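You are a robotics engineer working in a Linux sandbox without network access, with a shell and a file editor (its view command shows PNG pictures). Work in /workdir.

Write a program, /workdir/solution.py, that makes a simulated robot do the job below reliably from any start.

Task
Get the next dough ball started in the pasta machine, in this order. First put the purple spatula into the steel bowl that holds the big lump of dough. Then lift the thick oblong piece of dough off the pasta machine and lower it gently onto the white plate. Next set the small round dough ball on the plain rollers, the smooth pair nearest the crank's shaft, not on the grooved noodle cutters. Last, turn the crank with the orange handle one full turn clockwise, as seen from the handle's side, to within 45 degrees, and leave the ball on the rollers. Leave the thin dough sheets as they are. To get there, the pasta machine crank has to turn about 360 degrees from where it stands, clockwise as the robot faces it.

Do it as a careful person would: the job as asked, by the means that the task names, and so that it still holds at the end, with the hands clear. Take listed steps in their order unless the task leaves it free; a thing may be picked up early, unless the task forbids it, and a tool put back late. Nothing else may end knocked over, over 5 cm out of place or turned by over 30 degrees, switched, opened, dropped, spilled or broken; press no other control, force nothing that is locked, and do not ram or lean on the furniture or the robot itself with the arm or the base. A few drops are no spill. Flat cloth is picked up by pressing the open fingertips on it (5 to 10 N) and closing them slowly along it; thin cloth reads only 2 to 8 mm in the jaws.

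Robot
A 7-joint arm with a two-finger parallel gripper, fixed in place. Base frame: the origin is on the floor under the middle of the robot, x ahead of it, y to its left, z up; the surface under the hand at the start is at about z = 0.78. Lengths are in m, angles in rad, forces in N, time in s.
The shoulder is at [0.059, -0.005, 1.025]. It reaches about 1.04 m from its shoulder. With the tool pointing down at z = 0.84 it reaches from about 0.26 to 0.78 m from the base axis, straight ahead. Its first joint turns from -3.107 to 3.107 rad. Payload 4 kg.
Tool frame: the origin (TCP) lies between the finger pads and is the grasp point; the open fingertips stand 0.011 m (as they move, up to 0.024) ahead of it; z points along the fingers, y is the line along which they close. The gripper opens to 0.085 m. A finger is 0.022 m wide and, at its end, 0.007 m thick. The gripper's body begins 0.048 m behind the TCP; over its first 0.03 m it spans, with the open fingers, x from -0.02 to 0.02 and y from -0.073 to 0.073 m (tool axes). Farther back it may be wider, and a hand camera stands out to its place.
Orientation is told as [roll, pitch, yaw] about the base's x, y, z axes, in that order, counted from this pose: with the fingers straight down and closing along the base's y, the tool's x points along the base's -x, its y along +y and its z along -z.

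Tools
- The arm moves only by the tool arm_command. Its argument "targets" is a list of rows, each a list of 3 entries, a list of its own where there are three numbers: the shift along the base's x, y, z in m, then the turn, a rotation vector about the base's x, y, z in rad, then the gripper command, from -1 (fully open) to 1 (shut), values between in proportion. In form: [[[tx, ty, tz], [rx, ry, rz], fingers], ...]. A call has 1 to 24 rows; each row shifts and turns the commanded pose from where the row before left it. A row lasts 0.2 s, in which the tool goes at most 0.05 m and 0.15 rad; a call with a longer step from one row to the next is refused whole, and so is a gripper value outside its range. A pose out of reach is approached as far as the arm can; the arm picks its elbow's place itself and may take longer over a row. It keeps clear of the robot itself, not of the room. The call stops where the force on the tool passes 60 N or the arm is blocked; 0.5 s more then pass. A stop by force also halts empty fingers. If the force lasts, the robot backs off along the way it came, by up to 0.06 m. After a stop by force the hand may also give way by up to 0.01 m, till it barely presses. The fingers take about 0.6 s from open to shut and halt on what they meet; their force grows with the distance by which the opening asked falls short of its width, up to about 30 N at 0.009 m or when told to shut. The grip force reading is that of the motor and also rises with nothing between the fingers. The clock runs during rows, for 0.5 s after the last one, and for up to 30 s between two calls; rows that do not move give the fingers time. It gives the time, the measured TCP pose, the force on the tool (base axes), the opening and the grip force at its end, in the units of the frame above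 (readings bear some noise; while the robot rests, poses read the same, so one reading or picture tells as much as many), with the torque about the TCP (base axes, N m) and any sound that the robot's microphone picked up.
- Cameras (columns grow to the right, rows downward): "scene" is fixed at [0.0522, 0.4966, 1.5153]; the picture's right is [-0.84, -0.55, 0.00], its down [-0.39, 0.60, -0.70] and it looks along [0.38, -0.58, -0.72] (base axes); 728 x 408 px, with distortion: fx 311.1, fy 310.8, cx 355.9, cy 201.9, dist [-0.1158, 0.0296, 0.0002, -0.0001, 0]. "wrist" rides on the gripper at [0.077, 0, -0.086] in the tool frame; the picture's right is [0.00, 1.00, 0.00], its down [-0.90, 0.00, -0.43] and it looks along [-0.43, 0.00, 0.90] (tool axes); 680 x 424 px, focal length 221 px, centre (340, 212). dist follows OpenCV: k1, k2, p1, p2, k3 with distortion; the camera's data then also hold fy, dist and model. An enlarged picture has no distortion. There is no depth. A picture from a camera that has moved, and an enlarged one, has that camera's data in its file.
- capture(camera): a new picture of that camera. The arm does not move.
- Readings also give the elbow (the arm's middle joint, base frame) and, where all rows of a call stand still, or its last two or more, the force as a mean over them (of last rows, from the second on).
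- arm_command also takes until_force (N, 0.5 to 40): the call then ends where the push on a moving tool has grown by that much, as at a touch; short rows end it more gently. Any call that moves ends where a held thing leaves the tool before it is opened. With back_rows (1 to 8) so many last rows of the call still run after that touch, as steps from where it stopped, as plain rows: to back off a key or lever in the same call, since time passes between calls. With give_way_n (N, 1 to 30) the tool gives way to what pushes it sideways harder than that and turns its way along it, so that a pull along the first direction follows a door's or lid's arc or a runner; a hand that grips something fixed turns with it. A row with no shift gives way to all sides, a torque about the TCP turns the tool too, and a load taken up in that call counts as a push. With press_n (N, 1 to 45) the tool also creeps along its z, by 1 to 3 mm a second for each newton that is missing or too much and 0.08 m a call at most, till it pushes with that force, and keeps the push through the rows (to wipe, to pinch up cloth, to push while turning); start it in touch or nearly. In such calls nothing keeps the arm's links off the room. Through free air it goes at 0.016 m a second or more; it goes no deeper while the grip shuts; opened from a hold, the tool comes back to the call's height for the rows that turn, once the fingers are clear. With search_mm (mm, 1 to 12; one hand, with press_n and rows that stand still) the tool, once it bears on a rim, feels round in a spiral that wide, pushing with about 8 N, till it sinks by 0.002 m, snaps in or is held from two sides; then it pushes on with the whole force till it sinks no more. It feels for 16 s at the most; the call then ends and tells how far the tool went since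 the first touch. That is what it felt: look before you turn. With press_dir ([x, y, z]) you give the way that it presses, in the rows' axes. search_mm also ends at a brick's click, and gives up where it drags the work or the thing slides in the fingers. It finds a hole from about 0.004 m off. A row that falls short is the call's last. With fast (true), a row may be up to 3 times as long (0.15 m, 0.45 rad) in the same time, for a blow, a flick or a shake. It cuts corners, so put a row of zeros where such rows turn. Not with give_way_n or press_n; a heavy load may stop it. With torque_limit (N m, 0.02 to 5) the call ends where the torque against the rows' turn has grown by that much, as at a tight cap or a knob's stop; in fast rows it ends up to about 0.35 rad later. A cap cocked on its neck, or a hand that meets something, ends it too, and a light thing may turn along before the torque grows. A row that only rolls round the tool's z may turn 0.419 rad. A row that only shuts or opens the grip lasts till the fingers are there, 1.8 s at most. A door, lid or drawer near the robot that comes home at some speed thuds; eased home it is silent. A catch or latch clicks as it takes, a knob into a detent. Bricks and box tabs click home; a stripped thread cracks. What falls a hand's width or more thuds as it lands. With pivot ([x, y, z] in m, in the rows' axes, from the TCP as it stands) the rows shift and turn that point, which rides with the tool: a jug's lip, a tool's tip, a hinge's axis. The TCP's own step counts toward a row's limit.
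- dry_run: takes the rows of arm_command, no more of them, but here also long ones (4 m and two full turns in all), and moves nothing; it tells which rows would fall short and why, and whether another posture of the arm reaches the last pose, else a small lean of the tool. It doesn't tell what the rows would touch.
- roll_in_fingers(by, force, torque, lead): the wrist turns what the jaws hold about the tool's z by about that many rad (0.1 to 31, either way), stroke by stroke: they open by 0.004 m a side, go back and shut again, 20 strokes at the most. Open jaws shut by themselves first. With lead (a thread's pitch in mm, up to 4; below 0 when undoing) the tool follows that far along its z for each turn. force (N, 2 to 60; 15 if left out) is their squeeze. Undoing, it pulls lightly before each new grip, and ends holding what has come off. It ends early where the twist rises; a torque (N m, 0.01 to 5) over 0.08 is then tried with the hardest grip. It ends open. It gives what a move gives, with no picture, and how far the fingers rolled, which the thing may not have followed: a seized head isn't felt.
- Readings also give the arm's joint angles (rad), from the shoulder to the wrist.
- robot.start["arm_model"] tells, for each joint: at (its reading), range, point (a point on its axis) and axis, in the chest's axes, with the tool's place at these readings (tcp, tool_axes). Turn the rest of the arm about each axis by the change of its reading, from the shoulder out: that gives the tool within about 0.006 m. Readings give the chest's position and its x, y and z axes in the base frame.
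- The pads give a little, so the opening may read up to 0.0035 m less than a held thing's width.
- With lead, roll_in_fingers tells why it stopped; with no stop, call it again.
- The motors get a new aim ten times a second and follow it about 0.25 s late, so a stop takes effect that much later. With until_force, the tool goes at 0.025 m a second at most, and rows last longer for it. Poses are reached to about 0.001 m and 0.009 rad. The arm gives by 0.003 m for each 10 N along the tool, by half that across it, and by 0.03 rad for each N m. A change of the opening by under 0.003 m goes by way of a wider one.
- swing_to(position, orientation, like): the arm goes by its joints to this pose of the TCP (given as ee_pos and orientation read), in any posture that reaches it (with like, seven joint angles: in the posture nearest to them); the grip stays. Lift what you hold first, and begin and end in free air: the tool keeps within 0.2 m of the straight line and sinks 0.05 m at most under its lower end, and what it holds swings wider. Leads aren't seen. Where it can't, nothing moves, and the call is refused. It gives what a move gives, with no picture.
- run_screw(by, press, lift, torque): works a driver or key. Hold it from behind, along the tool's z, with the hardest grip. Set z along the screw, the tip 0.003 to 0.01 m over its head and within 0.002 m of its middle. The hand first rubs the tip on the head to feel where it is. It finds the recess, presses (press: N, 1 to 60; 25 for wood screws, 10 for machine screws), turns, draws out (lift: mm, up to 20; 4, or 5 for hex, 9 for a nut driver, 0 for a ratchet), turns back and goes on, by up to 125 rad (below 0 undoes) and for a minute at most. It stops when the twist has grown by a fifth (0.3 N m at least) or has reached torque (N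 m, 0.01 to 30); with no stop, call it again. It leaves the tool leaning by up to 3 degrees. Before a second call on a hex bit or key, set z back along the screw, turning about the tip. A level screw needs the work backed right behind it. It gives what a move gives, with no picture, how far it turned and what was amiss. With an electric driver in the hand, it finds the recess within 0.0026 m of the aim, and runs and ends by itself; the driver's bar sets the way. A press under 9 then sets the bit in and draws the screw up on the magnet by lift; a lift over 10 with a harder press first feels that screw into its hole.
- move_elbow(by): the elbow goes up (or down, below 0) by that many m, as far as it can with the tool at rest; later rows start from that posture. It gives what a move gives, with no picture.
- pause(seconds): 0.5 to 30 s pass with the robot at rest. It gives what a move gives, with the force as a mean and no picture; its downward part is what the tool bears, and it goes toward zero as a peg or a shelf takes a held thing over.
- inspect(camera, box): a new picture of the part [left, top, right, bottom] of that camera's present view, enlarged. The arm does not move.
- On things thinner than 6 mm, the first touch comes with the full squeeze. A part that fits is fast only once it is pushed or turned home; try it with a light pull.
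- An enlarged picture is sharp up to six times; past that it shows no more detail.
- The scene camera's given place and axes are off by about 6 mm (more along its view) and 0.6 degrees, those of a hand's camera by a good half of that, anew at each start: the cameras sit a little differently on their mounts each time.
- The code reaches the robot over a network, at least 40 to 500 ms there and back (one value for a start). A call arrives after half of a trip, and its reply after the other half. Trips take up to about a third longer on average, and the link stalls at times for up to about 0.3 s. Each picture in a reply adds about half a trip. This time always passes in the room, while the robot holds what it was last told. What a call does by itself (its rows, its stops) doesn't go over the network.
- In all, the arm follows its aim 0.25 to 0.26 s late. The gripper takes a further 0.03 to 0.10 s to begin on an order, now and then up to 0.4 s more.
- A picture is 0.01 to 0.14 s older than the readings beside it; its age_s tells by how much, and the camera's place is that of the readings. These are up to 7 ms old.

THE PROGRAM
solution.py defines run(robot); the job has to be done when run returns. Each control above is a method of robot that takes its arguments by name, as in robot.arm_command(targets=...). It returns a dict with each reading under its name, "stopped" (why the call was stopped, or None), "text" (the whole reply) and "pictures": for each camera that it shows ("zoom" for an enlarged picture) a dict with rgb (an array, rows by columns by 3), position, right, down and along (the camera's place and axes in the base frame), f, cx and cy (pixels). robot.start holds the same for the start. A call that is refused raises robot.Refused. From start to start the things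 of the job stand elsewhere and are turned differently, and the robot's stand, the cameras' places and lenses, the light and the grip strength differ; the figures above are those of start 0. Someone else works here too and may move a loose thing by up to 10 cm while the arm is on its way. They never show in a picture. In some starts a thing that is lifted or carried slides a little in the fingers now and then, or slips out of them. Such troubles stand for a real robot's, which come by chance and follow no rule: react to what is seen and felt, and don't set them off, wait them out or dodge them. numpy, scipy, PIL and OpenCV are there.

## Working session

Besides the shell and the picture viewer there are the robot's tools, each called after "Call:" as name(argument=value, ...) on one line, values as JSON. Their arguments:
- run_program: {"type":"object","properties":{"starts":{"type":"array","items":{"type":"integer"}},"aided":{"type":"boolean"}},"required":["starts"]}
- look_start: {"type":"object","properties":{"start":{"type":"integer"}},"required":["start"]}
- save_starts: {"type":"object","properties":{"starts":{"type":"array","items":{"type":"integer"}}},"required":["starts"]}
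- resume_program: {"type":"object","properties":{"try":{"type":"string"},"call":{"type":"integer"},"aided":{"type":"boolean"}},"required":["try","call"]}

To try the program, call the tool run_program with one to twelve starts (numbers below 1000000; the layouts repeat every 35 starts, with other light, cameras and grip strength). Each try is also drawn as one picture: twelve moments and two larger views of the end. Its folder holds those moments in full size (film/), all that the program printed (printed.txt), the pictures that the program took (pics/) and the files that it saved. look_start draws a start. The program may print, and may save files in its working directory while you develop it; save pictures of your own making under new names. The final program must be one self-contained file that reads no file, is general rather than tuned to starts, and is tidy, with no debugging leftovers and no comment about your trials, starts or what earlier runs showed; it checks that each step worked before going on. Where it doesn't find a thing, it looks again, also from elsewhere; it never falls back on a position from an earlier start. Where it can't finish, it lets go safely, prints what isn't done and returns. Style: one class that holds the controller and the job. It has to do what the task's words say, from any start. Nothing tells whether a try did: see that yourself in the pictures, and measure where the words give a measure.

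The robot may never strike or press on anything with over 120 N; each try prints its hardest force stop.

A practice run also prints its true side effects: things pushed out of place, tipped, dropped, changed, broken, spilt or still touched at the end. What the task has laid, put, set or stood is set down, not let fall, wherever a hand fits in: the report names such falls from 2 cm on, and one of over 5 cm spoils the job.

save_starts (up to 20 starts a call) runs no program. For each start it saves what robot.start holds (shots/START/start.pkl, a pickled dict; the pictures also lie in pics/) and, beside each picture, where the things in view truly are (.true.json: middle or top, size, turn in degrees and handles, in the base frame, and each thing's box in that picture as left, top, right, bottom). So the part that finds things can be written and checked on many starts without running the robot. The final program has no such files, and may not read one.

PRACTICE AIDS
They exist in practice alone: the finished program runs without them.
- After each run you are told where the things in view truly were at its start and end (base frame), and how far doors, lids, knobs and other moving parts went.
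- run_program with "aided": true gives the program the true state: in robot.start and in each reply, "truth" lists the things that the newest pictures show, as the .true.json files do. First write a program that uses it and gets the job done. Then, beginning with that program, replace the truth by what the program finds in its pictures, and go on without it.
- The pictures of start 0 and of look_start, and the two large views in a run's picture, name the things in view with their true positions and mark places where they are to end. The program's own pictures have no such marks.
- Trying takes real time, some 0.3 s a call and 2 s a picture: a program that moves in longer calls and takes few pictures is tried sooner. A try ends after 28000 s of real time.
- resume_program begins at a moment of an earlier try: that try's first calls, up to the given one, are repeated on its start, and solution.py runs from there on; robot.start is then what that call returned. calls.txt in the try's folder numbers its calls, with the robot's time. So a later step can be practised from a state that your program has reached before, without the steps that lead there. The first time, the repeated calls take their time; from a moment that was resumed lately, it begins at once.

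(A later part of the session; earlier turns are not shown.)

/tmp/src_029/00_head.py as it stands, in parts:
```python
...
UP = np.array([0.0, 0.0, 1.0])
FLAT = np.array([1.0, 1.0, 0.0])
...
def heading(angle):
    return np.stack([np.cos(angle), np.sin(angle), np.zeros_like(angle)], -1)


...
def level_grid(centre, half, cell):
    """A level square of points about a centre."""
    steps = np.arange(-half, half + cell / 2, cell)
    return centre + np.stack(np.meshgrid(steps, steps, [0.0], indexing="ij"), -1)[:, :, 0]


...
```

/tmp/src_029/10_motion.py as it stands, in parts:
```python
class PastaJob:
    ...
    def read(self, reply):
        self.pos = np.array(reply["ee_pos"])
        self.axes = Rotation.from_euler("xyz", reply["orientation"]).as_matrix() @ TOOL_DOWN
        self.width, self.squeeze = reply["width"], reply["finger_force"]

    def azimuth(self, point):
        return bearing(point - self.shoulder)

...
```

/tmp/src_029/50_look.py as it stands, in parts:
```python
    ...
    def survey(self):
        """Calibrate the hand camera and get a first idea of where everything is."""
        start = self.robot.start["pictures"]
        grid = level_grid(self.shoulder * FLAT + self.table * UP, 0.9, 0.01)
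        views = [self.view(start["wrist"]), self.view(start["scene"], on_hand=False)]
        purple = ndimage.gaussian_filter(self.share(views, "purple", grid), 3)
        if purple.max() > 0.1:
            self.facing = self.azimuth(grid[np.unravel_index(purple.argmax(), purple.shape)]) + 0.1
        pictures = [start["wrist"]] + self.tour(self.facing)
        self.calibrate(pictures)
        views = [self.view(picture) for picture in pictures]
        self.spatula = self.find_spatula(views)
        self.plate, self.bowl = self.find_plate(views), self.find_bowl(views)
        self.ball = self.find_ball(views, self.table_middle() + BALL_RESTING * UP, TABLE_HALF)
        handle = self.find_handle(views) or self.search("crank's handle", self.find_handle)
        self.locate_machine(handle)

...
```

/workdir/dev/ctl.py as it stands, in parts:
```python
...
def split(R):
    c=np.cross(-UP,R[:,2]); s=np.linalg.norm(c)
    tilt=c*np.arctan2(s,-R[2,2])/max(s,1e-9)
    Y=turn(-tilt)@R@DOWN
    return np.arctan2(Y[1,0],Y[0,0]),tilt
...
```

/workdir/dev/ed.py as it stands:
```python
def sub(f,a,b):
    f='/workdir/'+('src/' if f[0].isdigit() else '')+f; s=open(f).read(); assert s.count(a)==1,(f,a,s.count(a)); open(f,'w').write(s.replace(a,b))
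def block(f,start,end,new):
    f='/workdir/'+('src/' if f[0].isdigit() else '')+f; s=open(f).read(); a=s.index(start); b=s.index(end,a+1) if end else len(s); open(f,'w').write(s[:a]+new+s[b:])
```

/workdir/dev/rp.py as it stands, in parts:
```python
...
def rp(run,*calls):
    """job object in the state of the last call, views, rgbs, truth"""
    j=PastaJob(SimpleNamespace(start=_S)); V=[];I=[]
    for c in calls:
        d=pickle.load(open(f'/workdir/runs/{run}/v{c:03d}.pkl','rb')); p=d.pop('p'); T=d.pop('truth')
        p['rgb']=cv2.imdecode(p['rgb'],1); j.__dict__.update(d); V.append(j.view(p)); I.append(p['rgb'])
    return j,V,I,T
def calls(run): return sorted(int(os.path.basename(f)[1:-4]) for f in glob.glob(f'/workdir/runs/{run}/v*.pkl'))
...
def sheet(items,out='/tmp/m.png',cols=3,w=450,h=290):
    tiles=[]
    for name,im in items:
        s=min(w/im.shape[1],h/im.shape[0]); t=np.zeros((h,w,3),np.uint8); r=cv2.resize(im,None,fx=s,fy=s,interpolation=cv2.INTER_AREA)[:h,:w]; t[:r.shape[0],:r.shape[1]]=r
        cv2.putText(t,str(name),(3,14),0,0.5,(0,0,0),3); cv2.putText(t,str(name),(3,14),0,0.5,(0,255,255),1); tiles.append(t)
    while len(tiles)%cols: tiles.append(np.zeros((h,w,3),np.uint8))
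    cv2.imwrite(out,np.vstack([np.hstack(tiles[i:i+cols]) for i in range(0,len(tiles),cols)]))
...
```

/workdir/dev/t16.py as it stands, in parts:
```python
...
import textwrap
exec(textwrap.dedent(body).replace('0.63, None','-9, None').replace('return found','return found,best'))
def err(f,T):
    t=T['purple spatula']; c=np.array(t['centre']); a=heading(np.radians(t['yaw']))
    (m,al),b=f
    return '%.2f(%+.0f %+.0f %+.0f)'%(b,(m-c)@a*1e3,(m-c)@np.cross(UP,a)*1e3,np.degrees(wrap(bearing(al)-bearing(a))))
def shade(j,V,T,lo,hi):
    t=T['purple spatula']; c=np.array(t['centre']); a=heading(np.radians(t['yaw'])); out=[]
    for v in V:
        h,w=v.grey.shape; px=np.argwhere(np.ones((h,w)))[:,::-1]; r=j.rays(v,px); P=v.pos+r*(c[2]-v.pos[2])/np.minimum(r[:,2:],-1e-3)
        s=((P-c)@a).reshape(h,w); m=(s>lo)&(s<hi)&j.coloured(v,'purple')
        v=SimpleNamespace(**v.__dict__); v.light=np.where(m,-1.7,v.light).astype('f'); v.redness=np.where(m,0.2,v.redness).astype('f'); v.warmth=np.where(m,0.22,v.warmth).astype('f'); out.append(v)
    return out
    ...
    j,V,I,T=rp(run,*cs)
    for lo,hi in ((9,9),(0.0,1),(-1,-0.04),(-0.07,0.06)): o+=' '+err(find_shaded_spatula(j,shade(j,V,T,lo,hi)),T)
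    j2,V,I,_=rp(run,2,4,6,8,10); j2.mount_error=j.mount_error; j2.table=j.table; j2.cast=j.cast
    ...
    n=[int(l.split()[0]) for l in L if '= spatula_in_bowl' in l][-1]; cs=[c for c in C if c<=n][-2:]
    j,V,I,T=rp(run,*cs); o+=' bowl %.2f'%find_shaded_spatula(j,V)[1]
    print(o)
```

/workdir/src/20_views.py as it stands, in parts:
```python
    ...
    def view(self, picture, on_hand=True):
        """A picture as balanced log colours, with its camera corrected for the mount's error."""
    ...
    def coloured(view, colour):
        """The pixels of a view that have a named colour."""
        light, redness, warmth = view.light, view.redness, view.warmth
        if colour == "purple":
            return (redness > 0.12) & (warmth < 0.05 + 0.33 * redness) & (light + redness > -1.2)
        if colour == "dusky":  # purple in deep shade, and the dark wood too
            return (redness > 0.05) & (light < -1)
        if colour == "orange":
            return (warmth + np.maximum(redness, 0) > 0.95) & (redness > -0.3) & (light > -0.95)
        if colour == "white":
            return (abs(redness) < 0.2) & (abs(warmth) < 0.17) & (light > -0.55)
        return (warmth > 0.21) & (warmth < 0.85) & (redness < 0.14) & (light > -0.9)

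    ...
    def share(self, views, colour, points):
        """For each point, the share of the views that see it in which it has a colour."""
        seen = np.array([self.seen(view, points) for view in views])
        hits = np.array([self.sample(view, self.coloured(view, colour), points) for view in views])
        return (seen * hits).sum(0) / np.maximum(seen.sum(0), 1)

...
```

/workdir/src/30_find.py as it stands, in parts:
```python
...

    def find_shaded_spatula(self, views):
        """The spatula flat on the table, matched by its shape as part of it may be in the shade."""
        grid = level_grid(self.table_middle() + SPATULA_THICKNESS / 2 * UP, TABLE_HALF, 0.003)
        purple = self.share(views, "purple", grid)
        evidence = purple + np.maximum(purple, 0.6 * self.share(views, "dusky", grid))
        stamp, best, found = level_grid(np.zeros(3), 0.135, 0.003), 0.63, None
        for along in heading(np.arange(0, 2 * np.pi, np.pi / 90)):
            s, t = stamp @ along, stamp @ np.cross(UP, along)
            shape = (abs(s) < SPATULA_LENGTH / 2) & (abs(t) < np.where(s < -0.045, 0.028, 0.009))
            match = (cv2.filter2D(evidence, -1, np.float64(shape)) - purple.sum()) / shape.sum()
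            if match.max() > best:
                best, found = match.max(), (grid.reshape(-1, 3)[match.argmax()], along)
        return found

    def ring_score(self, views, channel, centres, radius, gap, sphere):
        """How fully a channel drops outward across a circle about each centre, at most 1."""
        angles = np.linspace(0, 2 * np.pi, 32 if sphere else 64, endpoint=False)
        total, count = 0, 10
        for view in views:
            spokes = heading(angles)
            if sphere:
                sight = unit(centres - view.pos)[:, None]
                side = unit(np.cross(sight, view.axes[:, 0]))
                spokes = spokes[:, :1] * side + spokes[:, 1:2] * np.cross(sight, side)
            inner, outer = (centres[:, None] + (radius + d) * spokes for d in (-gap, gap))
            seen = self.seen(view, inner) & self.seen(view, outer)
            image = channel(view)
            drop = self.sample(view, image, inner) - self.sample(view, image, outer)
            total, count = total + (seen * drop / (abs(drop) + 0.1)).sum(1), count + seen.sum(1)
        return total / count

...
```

```bash
cd /workdir && python - <<'E'
import sys; sys.path.insert(0,'dev')
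from ed import *
sub('20_views.py','''        if colour == "dusky":  # purple in deep shade, and the dark wood too
            return (redness > 0.05) & (light < -1)
''','''        if colour == "dusky":  # purple even in deep shade, but dark wood too
            return (redness > 0.03) & ((warmth < 0.1 + 0.33 * redness) | (light < -1.1))
''')
block('30_find.py','    def find_shaded_spatula','    def ring_score','''    def most_purple(self, views):
        """The place on the table that shows the most purple, or None."""
        grid = level_grid(self.shoulder * FLAT + (self.table + 0.004) * UP, 0.9, 0.01)
        purple = ndimage.gaussian_filter(self.share(views, "purple", grid), 3)
        return grid.reshape(-1, 3)[purple.argmax()] if purple.max() > 0.1 else None

    def find_shaded_spatula(self, views):
        """The spatula flat on the table, matched by its shape as part of it may be in the shade."""
        spot = self.most_purple(views)
        if spot is None:
            return None
        grid, stamp = level_grid(spot, 0.24, 0.003), level_grid(np.zeros(3), 0.15, 0.003)
        purple, dusky = (self.share(views, colour, grid) for colour in ("purple", "dusky"))
        best, found = 1.75, None
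        for along in heading(np.arange(0, 2 * np.pi, np.pi / 90)):
            s, t = stamp @ along, stamp @ np.cross(UP, along)
            core = (abs(s) < 0.13) & (abs(t) < np.where(s < -0.05, 0.02, 0.007))
            hull = (abs(s) < 0.14) & (abs(t) < np.where(s < -0.015, 0.035, 0.014))
            match = (cv2.filter2D(dusky, -1, core / core.sum())
                     + cv2.filter2D(purple, -1, hull / (purple.sum() + 1)))
            if match.max() > best:
                best, found = match.max(), (grid.reshape(-1, 3)[match.argmax()], along)
        return found

''')
sub('50_look.py','''        grid = level_grid(self.shoulder * FLAT + self.table * UP, 0.9, 0.01)
        views = [self.view(start["wrist"]), self.view(start["scene"], on_hand=False)]
        purple = ndimage.gaussian_filter(self.share(views, "purple", grid), 3)
        if purple.max() > 0.1:
            self.facing = self.azimuth(grid[np.unravel_index(purple.argmax(), purple.shape)]) + 0.1
''','''        spot = self.most_purple([self.view(start["wrist"]), self.view(start["scene"], False)])
        if spot is not None:
            self.facing = self.azimuth(spot) + 0.1
''')
sub('dev/t16.py',"'0.63, None'","'1.75, None'")
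E
python dev/t16.py
```

```text
(70, 72) 1.91(-4 -2 -1) 4.4
(80, 82) 2.00(-1 +1 -1) 4.6
(84, 86, 88, 90, 92) 1.99(-4 +1 -1) 5.0
(94, 96, 98, 100, 102) 1.92(-28 +3 -3) 4.5
start1 2.00(+6 +1 +0) 2.00(+6 +1 +0) 2.00(+71 +2 +0) 2.00(+7 +1 +0) tour 2.00(+6 +1 +0) bowl 1.80
start15 2.00(+2 -3 +1) 2.00(+2 -3 +1) 2.00(+1 +4 -1) 2.00(-1 +0 -1) tour 2.00(+4 +1 +1) bowl 1.70
start20 2.00(+3 -1 +1) 2.00(+3 -1 +1) 2.00(+5 +1 +1) 2.00(+4 -0 +1) tour 1.94(+4 -3 +1) bowl 1.91
start22 2.00(+1 +2 -0) 2.00(+1 +2 -0) 2.00(+2 -1 +2) 2.00(+5 +2 -0) tour 1.99(+2 +6 -0) bowl 1.60
start24 2.00(+3 -2 +2) 2.00(+3 -2 +2) 2.00(+1 -1 +2) 2.00(+1 -2 +2) tour 1.96(-0 -4 +0) bowl 1.61
start4 2.00(+2 -0 +1) 2.00(+2 -0 +1) 2.00(+3 +1 +1) 2.00(+2 +1 +1) tour 2.00(+5 -2 +1) bowl 1.86
start8 2.00(+0 +1 -1) 2.00(-1 +1 -1) 2.00(-0 +3 -1) 2.00(-5 +2 -1) tour 2.00(+3 +0 +1) bowl 1.91
start9 2.00(+3 +2 +0) 2.00(+3 +2 +0) 2.00(+4 +0 +0) 2.00(+5 +3 +0) tour 2.00(+0 +2 +0) bowl 1.83
start72 1.97(+4 -1 +1) 1.96(+5 -3 -1) 2.00(+98 +2 -5) 1.95(+4 +0 +1) tour 1.95(+4 -1 +1) bowl 1.68
start75 1.98(+4 +1 +0) 1.98(+4 +1 +0) 1.97(+5 +2 +0) 1.97(+3 +0 +0) tour 1.97(+2 +3 +0) bowl 1.76
start77 2.00(+1 +0 -1) 2.00(+3 +2 -1) 2.00(+1 +0 -1) 2.00(-6 +2 -1) tour 1.99(+3 +2 -1) bowl 1.60
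start82 2.00(+2 +0 +1) 2.00(+2 +0 +1) 2.00(+2 -2 +1) 2.00(+3 -1 +1) tour 2.00(-2 -1 +1) bowl 1.69
```

```bash
cd /workdir && python - <<'E'
import sys; sys.path.insert(0,'dev')
from ed import *
sub('dev/t16.py',"'return found,best'","'return found,best,purple.sum()*9e-6'")
sub('dev/t16.py',"(m,al),b=f","(m,al),b,ar=f")
sub('dev/t16.py',"'%.2f(%+.0f %+.0f %+.0f)'%(b,","'%.2f/%.0f(%+.0f %+.0f %+.0f)'%(b,ar*1e4,")
sub('dev/t16.py',"' bowl %.2f'%find_shaded_spatula(j,V)[1]","' bowl %.2f %.4f'%find_shaded_spatula(j,V)[1:]")
sub('dev/t16.py',"((9,9),(0.0,1),(-1,-0.04),(-0.07,0.06))","((9,9),(0.0,1),(-1,-0.07))")
sub('30_find.py','''        purple, dusky = (self.share(views, colour, grid) for colour in ("purple", "dusky"))
''','''        purple, dusky = (np.float32(self.share(views, name, grid)) for name in ("purple", "dusky"))
''')
E
python dev/t16.py; python - <<'E'
import sys; sys.path.insert(0,'/workdir/dev')
from rp import *
items=[]
for run in ('036_start20','036_start8','036_start4'):
    L=open('/workdir/runs/'+run+'/log.txt').read().split('\n'); C=calls(run)
    n=[int(l.split()[0]) for l in L if '= spatula_in_bowl' in l][-1]; cs=[c for c in C if c<=n][-2:]
    j,V,I,T=rp(run,*cs); g=level_grid(j.most_purple(V),0.24,0.003)
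    items+=[(run,I[0][...,::-1]),('',np.uint8(255*np.dstack([j.share(V,'purple',g),j.share(V,'dusky',g)*.6,j.share(V,'purple',g)])))]
sheet(items,cols=2,w=450,h=290)
E
```

```text
(70, 72) 1.91/77(-4 -2 -1) 4.2
(80, 82) 2.00/75(-1 +1 -1) 4.5
(84, 86, 88, 90, 92) 1.99/78(-4 +1 -1) 4.5
(94, 96, 98, 100, 102) 1.92/72(-28 +3 -3) 4.7
start1 2.00/87(+6 +1 +0) 2.00/61(+4 -5 -4) 2.00/54(+68 +2 +0) tour 2.00/91(+6 +1 +0) bowl 1.80 0.0114
start15 2.00/86(+1 +0 -1) 2.00/61(+1 +0 -1) 2.00/52(-1 +1 -1) tour 2.00/91(+4 +1 +1) bowl 1.70 0.0103
start20 2.00/86(+3 -1 +1) 2.00/61(+3 -1 +1) 2.00/52(+4 -1 +1) tour 1.94/96(+4 -3 +1) bowl 1.91 0.0110
start22 2.00/87(+1 +2 -0) 2.00/61(+1 +2 -0) 2.00/53(+3 -1 +2) tour 1.99/89(+2 +6 -0) bowl 1.60 0.0101
start24 2.00/85(+3 -2 +2) 2.00/61(+3 -2 +2) 2.00/52(+0 -2 +2) tour 1.96/83(-0 -4 +0) bowl 1.61 0.0109
start4 2.00/87(+2 -0 +1) 2.00/61(+2 -0 +1) 2.00/54(+3 -1 +1) tour 2.00/89(+5 -2 +1) bowl 1.86 0.0094
start8 2.00/87(+0 +1 -1) 2.00/62(-1 +1 -1) 2.00/52(+1 +2 -1) tour 2.00/89(+3 +0 +1) bowl 1.91 0.0114
start9 2.00/86(+3 +2 +0) 2.00/61(+3 +2 +0) 2.00/53(+1 +0 +0) tour 2.00/88(+0 +2 +0) bowl 1.83 0.0102
start72 1.97/90(+4 -1 +1) 1.96/64(+5 -3 -1) 2.00/54(+4 +0 +1) tour 1.95/95(+4 -1 +1) bowl 1.68 0.0115
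start75 1.98/83(+4 +1 +0) 1.98/59(+4 +1 +0) 1.97/53(+3 +0 +0) tour 1.97/91(+2 +3 +0) bowl 1.76 0.0093
start77 2.00/88(+1 +0 -1) 2.00/62(+1 +0 -1) 2.00/54(-0 +2 -1) tour 1.99/93(+3 +2 -1) bowl 1.60 0.0113
start82 2.00/86(+2 +0 +1) 2.00/61(+2 +0 +1) 2.00/53(+4 -2 +1) tour 2.00/91(-2 -1 +1) bowl 1.69 0.0128
```

View /tmp/m.png

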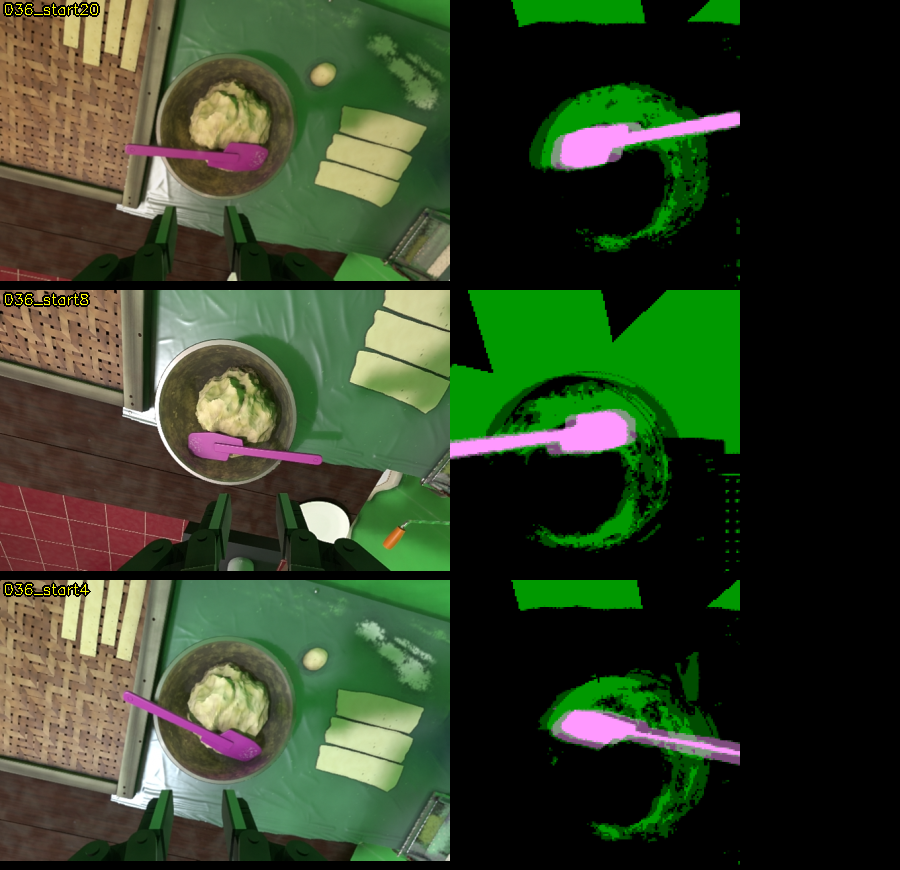

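```bash
cd /workdir && wc -l src/*.py && cat src/00_head.py src/10_motion.py
```

```text
  126 src/00_head.py
  210 src/10_motion.py
  142 src/20_views.py
  214 src/30_find.py
  120 src/40_plan.py
  174 src/50_look.py
  334 src/60_job.py
 1320 total
"""Start the next dough ball in the pasta machine.

The spatula goes into the bowl, the oblong piece of dough onto the plate and the
ball onto the plain rollers; then the crank is turned once. Units are m, rad and N.
"""
import itertools
from contextlib import suppress
from types import SimpleNamespace

import cv2
import numpy as np
from scipy import ndimage
from scipy.optimize import least_squares, minimize
from scipy.spatial.transform import Rotation

UP = np.array([0.0, 0.0, 1.0])
FLAT = np.array([1.0, 1.0, 0.0])
TOOL_DOWN = np.diag([-1.0, 1.0, -1.0])

# The arm and its hand.
OPEN, NIP = 0.085, 0.0035
SLACK = 0.9  # a weaker squeeze holds nothing
HAND_LENGTH = 0.31
WRIST_REACH = (0.275, 0.712)
SPIN_RANGE = 2.3
CAMERA_AT = np.array([0.077, 0.0, -0.086])
HAND_SPHERES = np.array([  # x, y, z in the tool's frame, and radius
    (0, 0.03, -0.005, 0.015), (0, -0.03, -0.005, 0.015),
    (0, 0.05, -0.055, 0.022), (0, -0.05, -0.055, 0.022),
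    (0.08, 0.025, -0.1, 0.025), (0.08, -0.025, -0.1, 0.025),
    (-0.045, 0, -0.11, 0.025), (0.055, 0, -0.16, 0.03),
    (0, 0, -0.09, 0.042), (0, 0, -0.14, 0.046), (0, 0, -0.2, 0.048), (0, 0, -0.26, 0.05)])

TABLE_ABOUT, TABLE_HALF = 0.78, 0.6
TRAVEL_HEIGHT = 0.19
TRIES = 5
TOUR = [  # poses for a look over the table: to the side, out, height, spin and lean
    (0, 0.42, 0.35, 0, 0.25), (-0.3, 0.45, 0.35, 1.3, 0.1), (0.15, 0.5, 0.32, 0, 0.6),
    (0.5, 0.47, 0.35, -1.3, 0.1), (0.25, 0.33, 0.34, -0.2, -0.05)]

# The loose things; heights are counted from the table.
SPATULA_LENGTH, SPATULA_THICKNESS = 0.266, 0.008
BOWL_RADIUS, BOWL_HEIGHT = 0.118, 0.093
BOWL_WALL = ([0.07, 0.087, 0.095, 0.101, 0.107, 0.113, 0.118, 0.126, 0.127],
             [0.003, 0.01, 0.02, 0.03, 0.05, 0.075, 0.095, 0.095, 0.0])
PLATE_RADIUS, PLATE_HEIGHT, PLATE_FLOOR = 0.1, 0.019, 0.007
PIECE_SIZE = (0.085, 0.065)
BALL_RADIUS, BALL_RESTING = 0.018, 0.016
BALL_DEPTH = 0.012  # how far ahead of the TCP the ball's centre is held

# The machine. Its frame stands between the plain rollers, with x along them and away
# from the crank, y toward the crank's shaft and z up. Its long edges are given as (y, z).
ROLLER_HEIGHT = 0.1
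SHAFT = np.array([0.0, 0.0145, 0.0])
HANDLE_BACK, HANDLE_SIZE, CRANK_RADIUS = 0.228, (0.08, 0.025), 0.083
GUIDE_EDGE, GUIDE_SLOPE = (-0.0133, 0.0163), -0.4
BALL_SEAT = np.array([0.0, 0.0, 0.031])
MACHINE_EDGES = np.array([(47.5, 12), (33, 21), (14, 18), (-13.3, 16.3), (-32.5, 24), (-51.5, 22),
                          (-65.5, 19), (-84, 19), (-92, 22), (-101, 21)]) / 1000


def turn(vector):
    return Rotation.from_rotvec(vector).as_matrix()


def turn_vector(matrix):
    return Rotation.from_matrix(matrix).as_rotvec()


def unit(vectors):
    return vectors / np.maximum(np.linalg.norm(vectors, axis=-1, keepdims=True), 1e-9)


def wrap(angle):
    return (angle + np.pi) % (2 * np.pi) - np.pi


def heading(angle):
    return np.stack([np.cos(angle), np.sin(angle), np.zeros_like(angle)], -1)


def bearing(vector):
    return np.arctan2(vector[1], vector[0])


def flat_distance(a, b):
    return np.linalg.norm((a - b) * FLAT, axis=-1)


def level_grid(centre, half, cell):
    """A level square of points about a centre."""
    steps = np.arange(-half, half + cell / 2, cell)
    return centre + np.stack(np.meshgrid(steps, steps, [0.0], indexing="ij"), -1)[:, :, 0]


def meet(origins, rays):
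    """The point nearest to several lines of sight."""
    across = np.eye(3) - rays[:, :, None] * rays[:, None, :]
    return np.linalg.lstsq(across.sum(0), np.einsum("nij,nj->i", across, origins), rcond=None)[0]


def tool_axes(spin, lean=0.0, toward=0.0):
    """Tool axes with the camera on the side `spin` and the fingers leaning `toward`."""
    return turn(-lean * heading(toward + np.pi / 2)) @ turn((spin + np.pi) * UP) @ TOOL_DOWN


def spin_and_tilt(axes):
    """The side of the camera, and the turn that takes the fingers away from straight down."""
    tilt = unit(np.cross(-UP, axes[:, 2])) * np.arccos(np.clip(-axes[2, 2], -1, 1))
    return bearing(turn(-tilt) @ axes[:, 0]), tilt


def fingers(opening):
    """The gripper command for an opening."""
    return float(np.clip(1 - 2 * opening / OPEN, -1, 1))


def tip_ahead(width):
    """How far the fingertips stand ahead of the TCP at an opening."""
    return 0.011 + 0.94 * (np.sqrt(0.0571 ** 2 - (width / 2 - 0.0049) ** 2) - 0.043)


class Mishap(Exception):
    """Something did not go as planned, so the step at hand has to begin anew."""


class PastaJob:
    """The arm's controller, the perception and the four steps of the job."""

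    def __init__(self, robot):
        self.robot = robot
        self.arm = robot.start["arm_model"]
        self.chest = np.array(robot.start["chest position"])
        self.shoulder = self.chest + self.arm["point"][1]
        self.read(robot.start)
        self.aim, self.aim_axes, self.opening = self.pos, self.axes, OPEN
        self.mount_error = np.zeros(6)
        self.cast = self.colour_cast([robot.start["pictures"]["wrist"]])
        self.camera_axes = self.axes.T @ self.view(robot.start["pictures"]["wrist"]).axes
        self.table = TABLE_ABOUT
        self.facing = self.azimuth(self.pos)
        self.spatula = self.bowl = self.rests = self.plate = self.ball = None
        self.origin = self.yaw = self.frame = self.handle = None
        self.turned, self.pinches = 0.0, 0
        self.taken_from = None
        self.freed_at = self.pos

    # ---- Moving ----

    def read(self, reply):
        self.pos = np.array(reply["ee_pos"])
        self.axes = Rotation.from_euler("xyz", reply["orientation"]).as_matrix() @ TOOL_DOWN
        self.width, self.squeeze = reply["width"], reply["finger_force"]

    def azimuth(self, point):
        return bearing(point - self.shoulder)

    def outward(self, line, point):
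        """Of the two directions along a line, the one that leads away from the robot at a point."""
        return line if line @ heading(self.azimuth(point)) > 0 else -line

    def tool_pose(self, joints):
        pos, axes = np.array(self.arm["tcp"]), np.array(self.arm["tool_axes"]).T
        for i in reversed(range(7)):
            step = turn(unit(np.array(self.arm["axis"][i])) * (joints[i] - self.arm["at"][i]))
            pos = step @ (pos - self.arm["point"][i]) + self.arm["point"][i]
            axes = step @ axes
        return pos + self.chest, axes

    def posture(self, pos, axes):
        """Joint angles, with the elbow up, that bring the tool to a pose."""
        azimuth = self.azimuth(pos)
        low, high = np.array(self.arm["range"]).T
        guess = [-azimuth, 0.5, 0, 1.3, 0, 1.3, wrap(spin_and_tilt(axes)[0] - azimuth)]

        def miss(joints):
            p, r = self.tool_pose(joints)
            return np.r_[10 * (p - pos), 3 * turn_vector(r @ axes.T), 0.03 * joints[2]]

        guess = np.clip(guess, low + 0.06, high - 0.06)
        return least_squares(miss, guess, bounds=(low + 0.05, high - 0.05)).x

    def in_reach(self, pos, axes):
        wrist = pos - HAND_LENGTH * axes[:, 2]
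        return (WRIST_REACH[0] <= np.linalg.norm(wrist - self.shoulder) <= WRIST_REACH[1]
                and abs(wrap(spin_and_tilt(axes)[0] - self.azimuth(wrist))) < SPIN_RANGE)

    def upright(self, point, spin, offset=(0, 0, 0)):
        """The most upright pose in reach that has a point at an offset in the tool's frame."""
        for lean in sorted(np.arange(-0.6, 0.9, 0.03), key=abs):
            axes = tool_axes(spin, lean, self.azimuth(point))
            if self.in_reach(point - axes @ offset, axes):
                return point - axes @ offset, axes
        raise Mishap("a place that the job needs is out of reach")

    def swing(self, pos, axes):
        """Go to a pose in free air by the joints, so that the elbow ends up."""
        angles = Rotation.from_matrix(axes @ TOOL_DOWN).as_euler("xyz")
        try:
            self.read(self.robot.swing_to(position=pos.tolist(), orientation=angles.tolist(),
                                          like=self.posture(pos, axes).tolist()))
            self.aim, self.aim_axes = self.pos, self.axes
        except self.robot.Refused:
            self.move(pos, axes)

    def command(self, rows, **options):
        """Send rows to the arm; gives the reason for which it stopped early, if any."""
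        try:
            reply = self.robot.arm_command(targets=rows, **options)
        except self.robot.Refused as refusal:
            self.aim, self.aim_axes = self.pos, self.axes
            raise Mishap(f"a move was refused ({refusal})") from refusal
        self.read(reply)
        return reply["stopped"] or ""

    def follow(self, poses, until_force=None):
        """Run through poses, one a row; True if a touch that was asked for ended it early."""
        options = {"until_force": until_force} if until_force else {}
        for first in range(0, len(poses), 24):
            rows = []
            for pos, axes in poses[first:first + 24]:
                rows.append([(pos - self.aim).tolist(),
                             turn_vector(axes @ self.aim_axes.T).tolist(), fingers(self.opening)])
                self.aim, self.aim_axes = pos, axes
            stopped = self.command(rows, **options)
            lost = self.taken_from is not None and not self.holding()
            if lost or stopped or np.linalg.norm(self.pos - self.aim) > 0.02:
                self.aim, self.aim_axes = self.pos, self.axes
                if lost:
                    self.taken_from = None
                    raise Mishap("the fingers are empty")
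                if "left the tool" in stopped and self.opening > 0:  # dough has only shifted
                    return self.move(*poses[-1], 0.01, until_force)
                if until_force and "as was asked" in stopped:
                    return True
                raise Mishap(stopped or "the arm fell short of its aim")
        return False

    def move(self, pos, axes=None, step=0.04, until_force=None):
        """Go straight to a pose, spinning the way round that the last joint allows."""
        axes = self.aim_axes if axes is None else axes
        (spin0, tilt0), (spin1, tilt1) = spin_and_tilt(self.aim_axes), spin_and_tilt(axes)
        here, there = self.azimuth(self.aim), self.azimuth(pos)
        spin = wrap(spin1 - spin0)
        if abs(spin) > 0.3:
            spin = wrap(there - here) + wrap(spin1 - there) - wrap(spin0 - here)
        count = int(1 + max(np.linalg.norm(pos - self.aim) / step,
                            (abs(spin) + np.linalg.norm(tilt1 - tilt0)) / (0.07 + 1.5 * step)))
        poses = [(self.aim + u * (pos - self.aim),
                  turn(tilt0 + u * (tilt1 - tilt0)) @ tool_axes(spin0 + u * spin))
                 for u in np.arange(1, count + 1) / count]
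        return self.follow(poses, until_force)

    def shift(self, offset, step=0.02, until_force=None):
        return self.move(self.aim + offset, step=step, until_force=until_force)

    def rise(self, step=0.03):
        """Back out along the fingers to the height at which the hand clears everything."""
        lack = self.table + TRAVEL_HEIGHT - self.aim[2]
        if lack > 0.005:
            self.shift(self.aim_axes[:, 2] * lack / self.aim_axes[2, 2], step)

    def travel(self, pos, axes, step=0.04):
        """Go up, across and down along the fingers to a pose, and end exactly there."""
        self.rise(min(step, 0.03))
        lack = max(self.table + TRAVEL_HEIGHT - pos[2], 0)
        self.move(pos + axes[:, 2] * lack / axes[2, 2], axes, step)
        if lack:
            self.approach(pos, axes)

    def approach(self, pos, axes):
        """Go slowly to a pose among the things on the table, giving up at a touch."""
        if self.move(pos, axes, 0.02, until_force=5):
            raise Mishap("something is in the hand's way")
        self.settle(pos, axes)

    def settle(self, pos, axes):
        """Take out what the measured pose still lacks of a pose just gone to."""
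        for _ in range(2):
            if 0.0008 < np.linalg.norm(pos - self.pos) < 0.01:
                self.move(self.aim + pos - self.pos, axes @ self.axes.T @ self.aim_axes)

    def grip(self, opening):
        self.opening = opening
        self.follow([(self.aim, self.aim_axes)] * 2)

    def take(self, opening):
        """Close on a thing, see that it is held, and keep in mind where it could be put back."""
        self.grip(opening)
        self.taken_from = self.aim, self.aim_axes
        self.grip(opening)

    def gather(self, opening):
        """Close the fingertips along what they rest on, drawing back as they reach ahead."""
        openings = np.linspace(self.opening, opening, 14)
        rows = [[(-ahead * self.aim_axes[:, 2]).tolist(), [0, 0, 0], fingers(width)]
                for ahead, width in zip(np.diff(tip_ahead(openings)), openings[1:])]
        self.command(rows, press_n=4)
        self.aim, self.opening = self.pos, opening

    def holding(self):
        """Whether something keeps the fingers apart. Dough yields, so a slack grip is tightened."""
        for _ in range(2):
            if self.squeeze < SLACK and self.opening >= 2 * NIP:
                self.opening -= NIP
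                self.command([[[0, 0, 0], [0, 0, 0], fingers(self.opening)]])
        return self.squeeze >= SLACK and self.width > 0.001

    def lower(self, depth, force):
        """Lower what is held; True if something came to bear it."""
        return self.shift(-depth * UP, 0.003, until_force=force)

    def release(self, opening):
        """Open the fingers and draw the hand back."""
        if self.opening < 0.03:
            self.freed_at = self.pos
        self.taken_from = None
        self.grip(opening)
        self.shift(-0.04 * self.aim_axes[:, 2], 0.008)
        self.rise()

    def recover(self):
        """Empty the hand, putting a held thing back where it came from, and get clear."""
        with suppress(Mishap):
            if self.taken_from is not None:
                pos, axes = self.taken_from
                self.travel(pos - 0.04 * axes[:, 2], axes, 0.03)
                self.shift(0.04 * axes[:, 2], 0.003, until_force=2)
        opening = max(self.opening, min(self.width + 0.02, OPEN), 0.03)
        for _ in range(3):
            with suppress(Mishap):
                self.release(opening)
                return self.grip(OPEN)
            with suppress(Mishap):
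                self.shift(0.02 * UP, 0.005)
```

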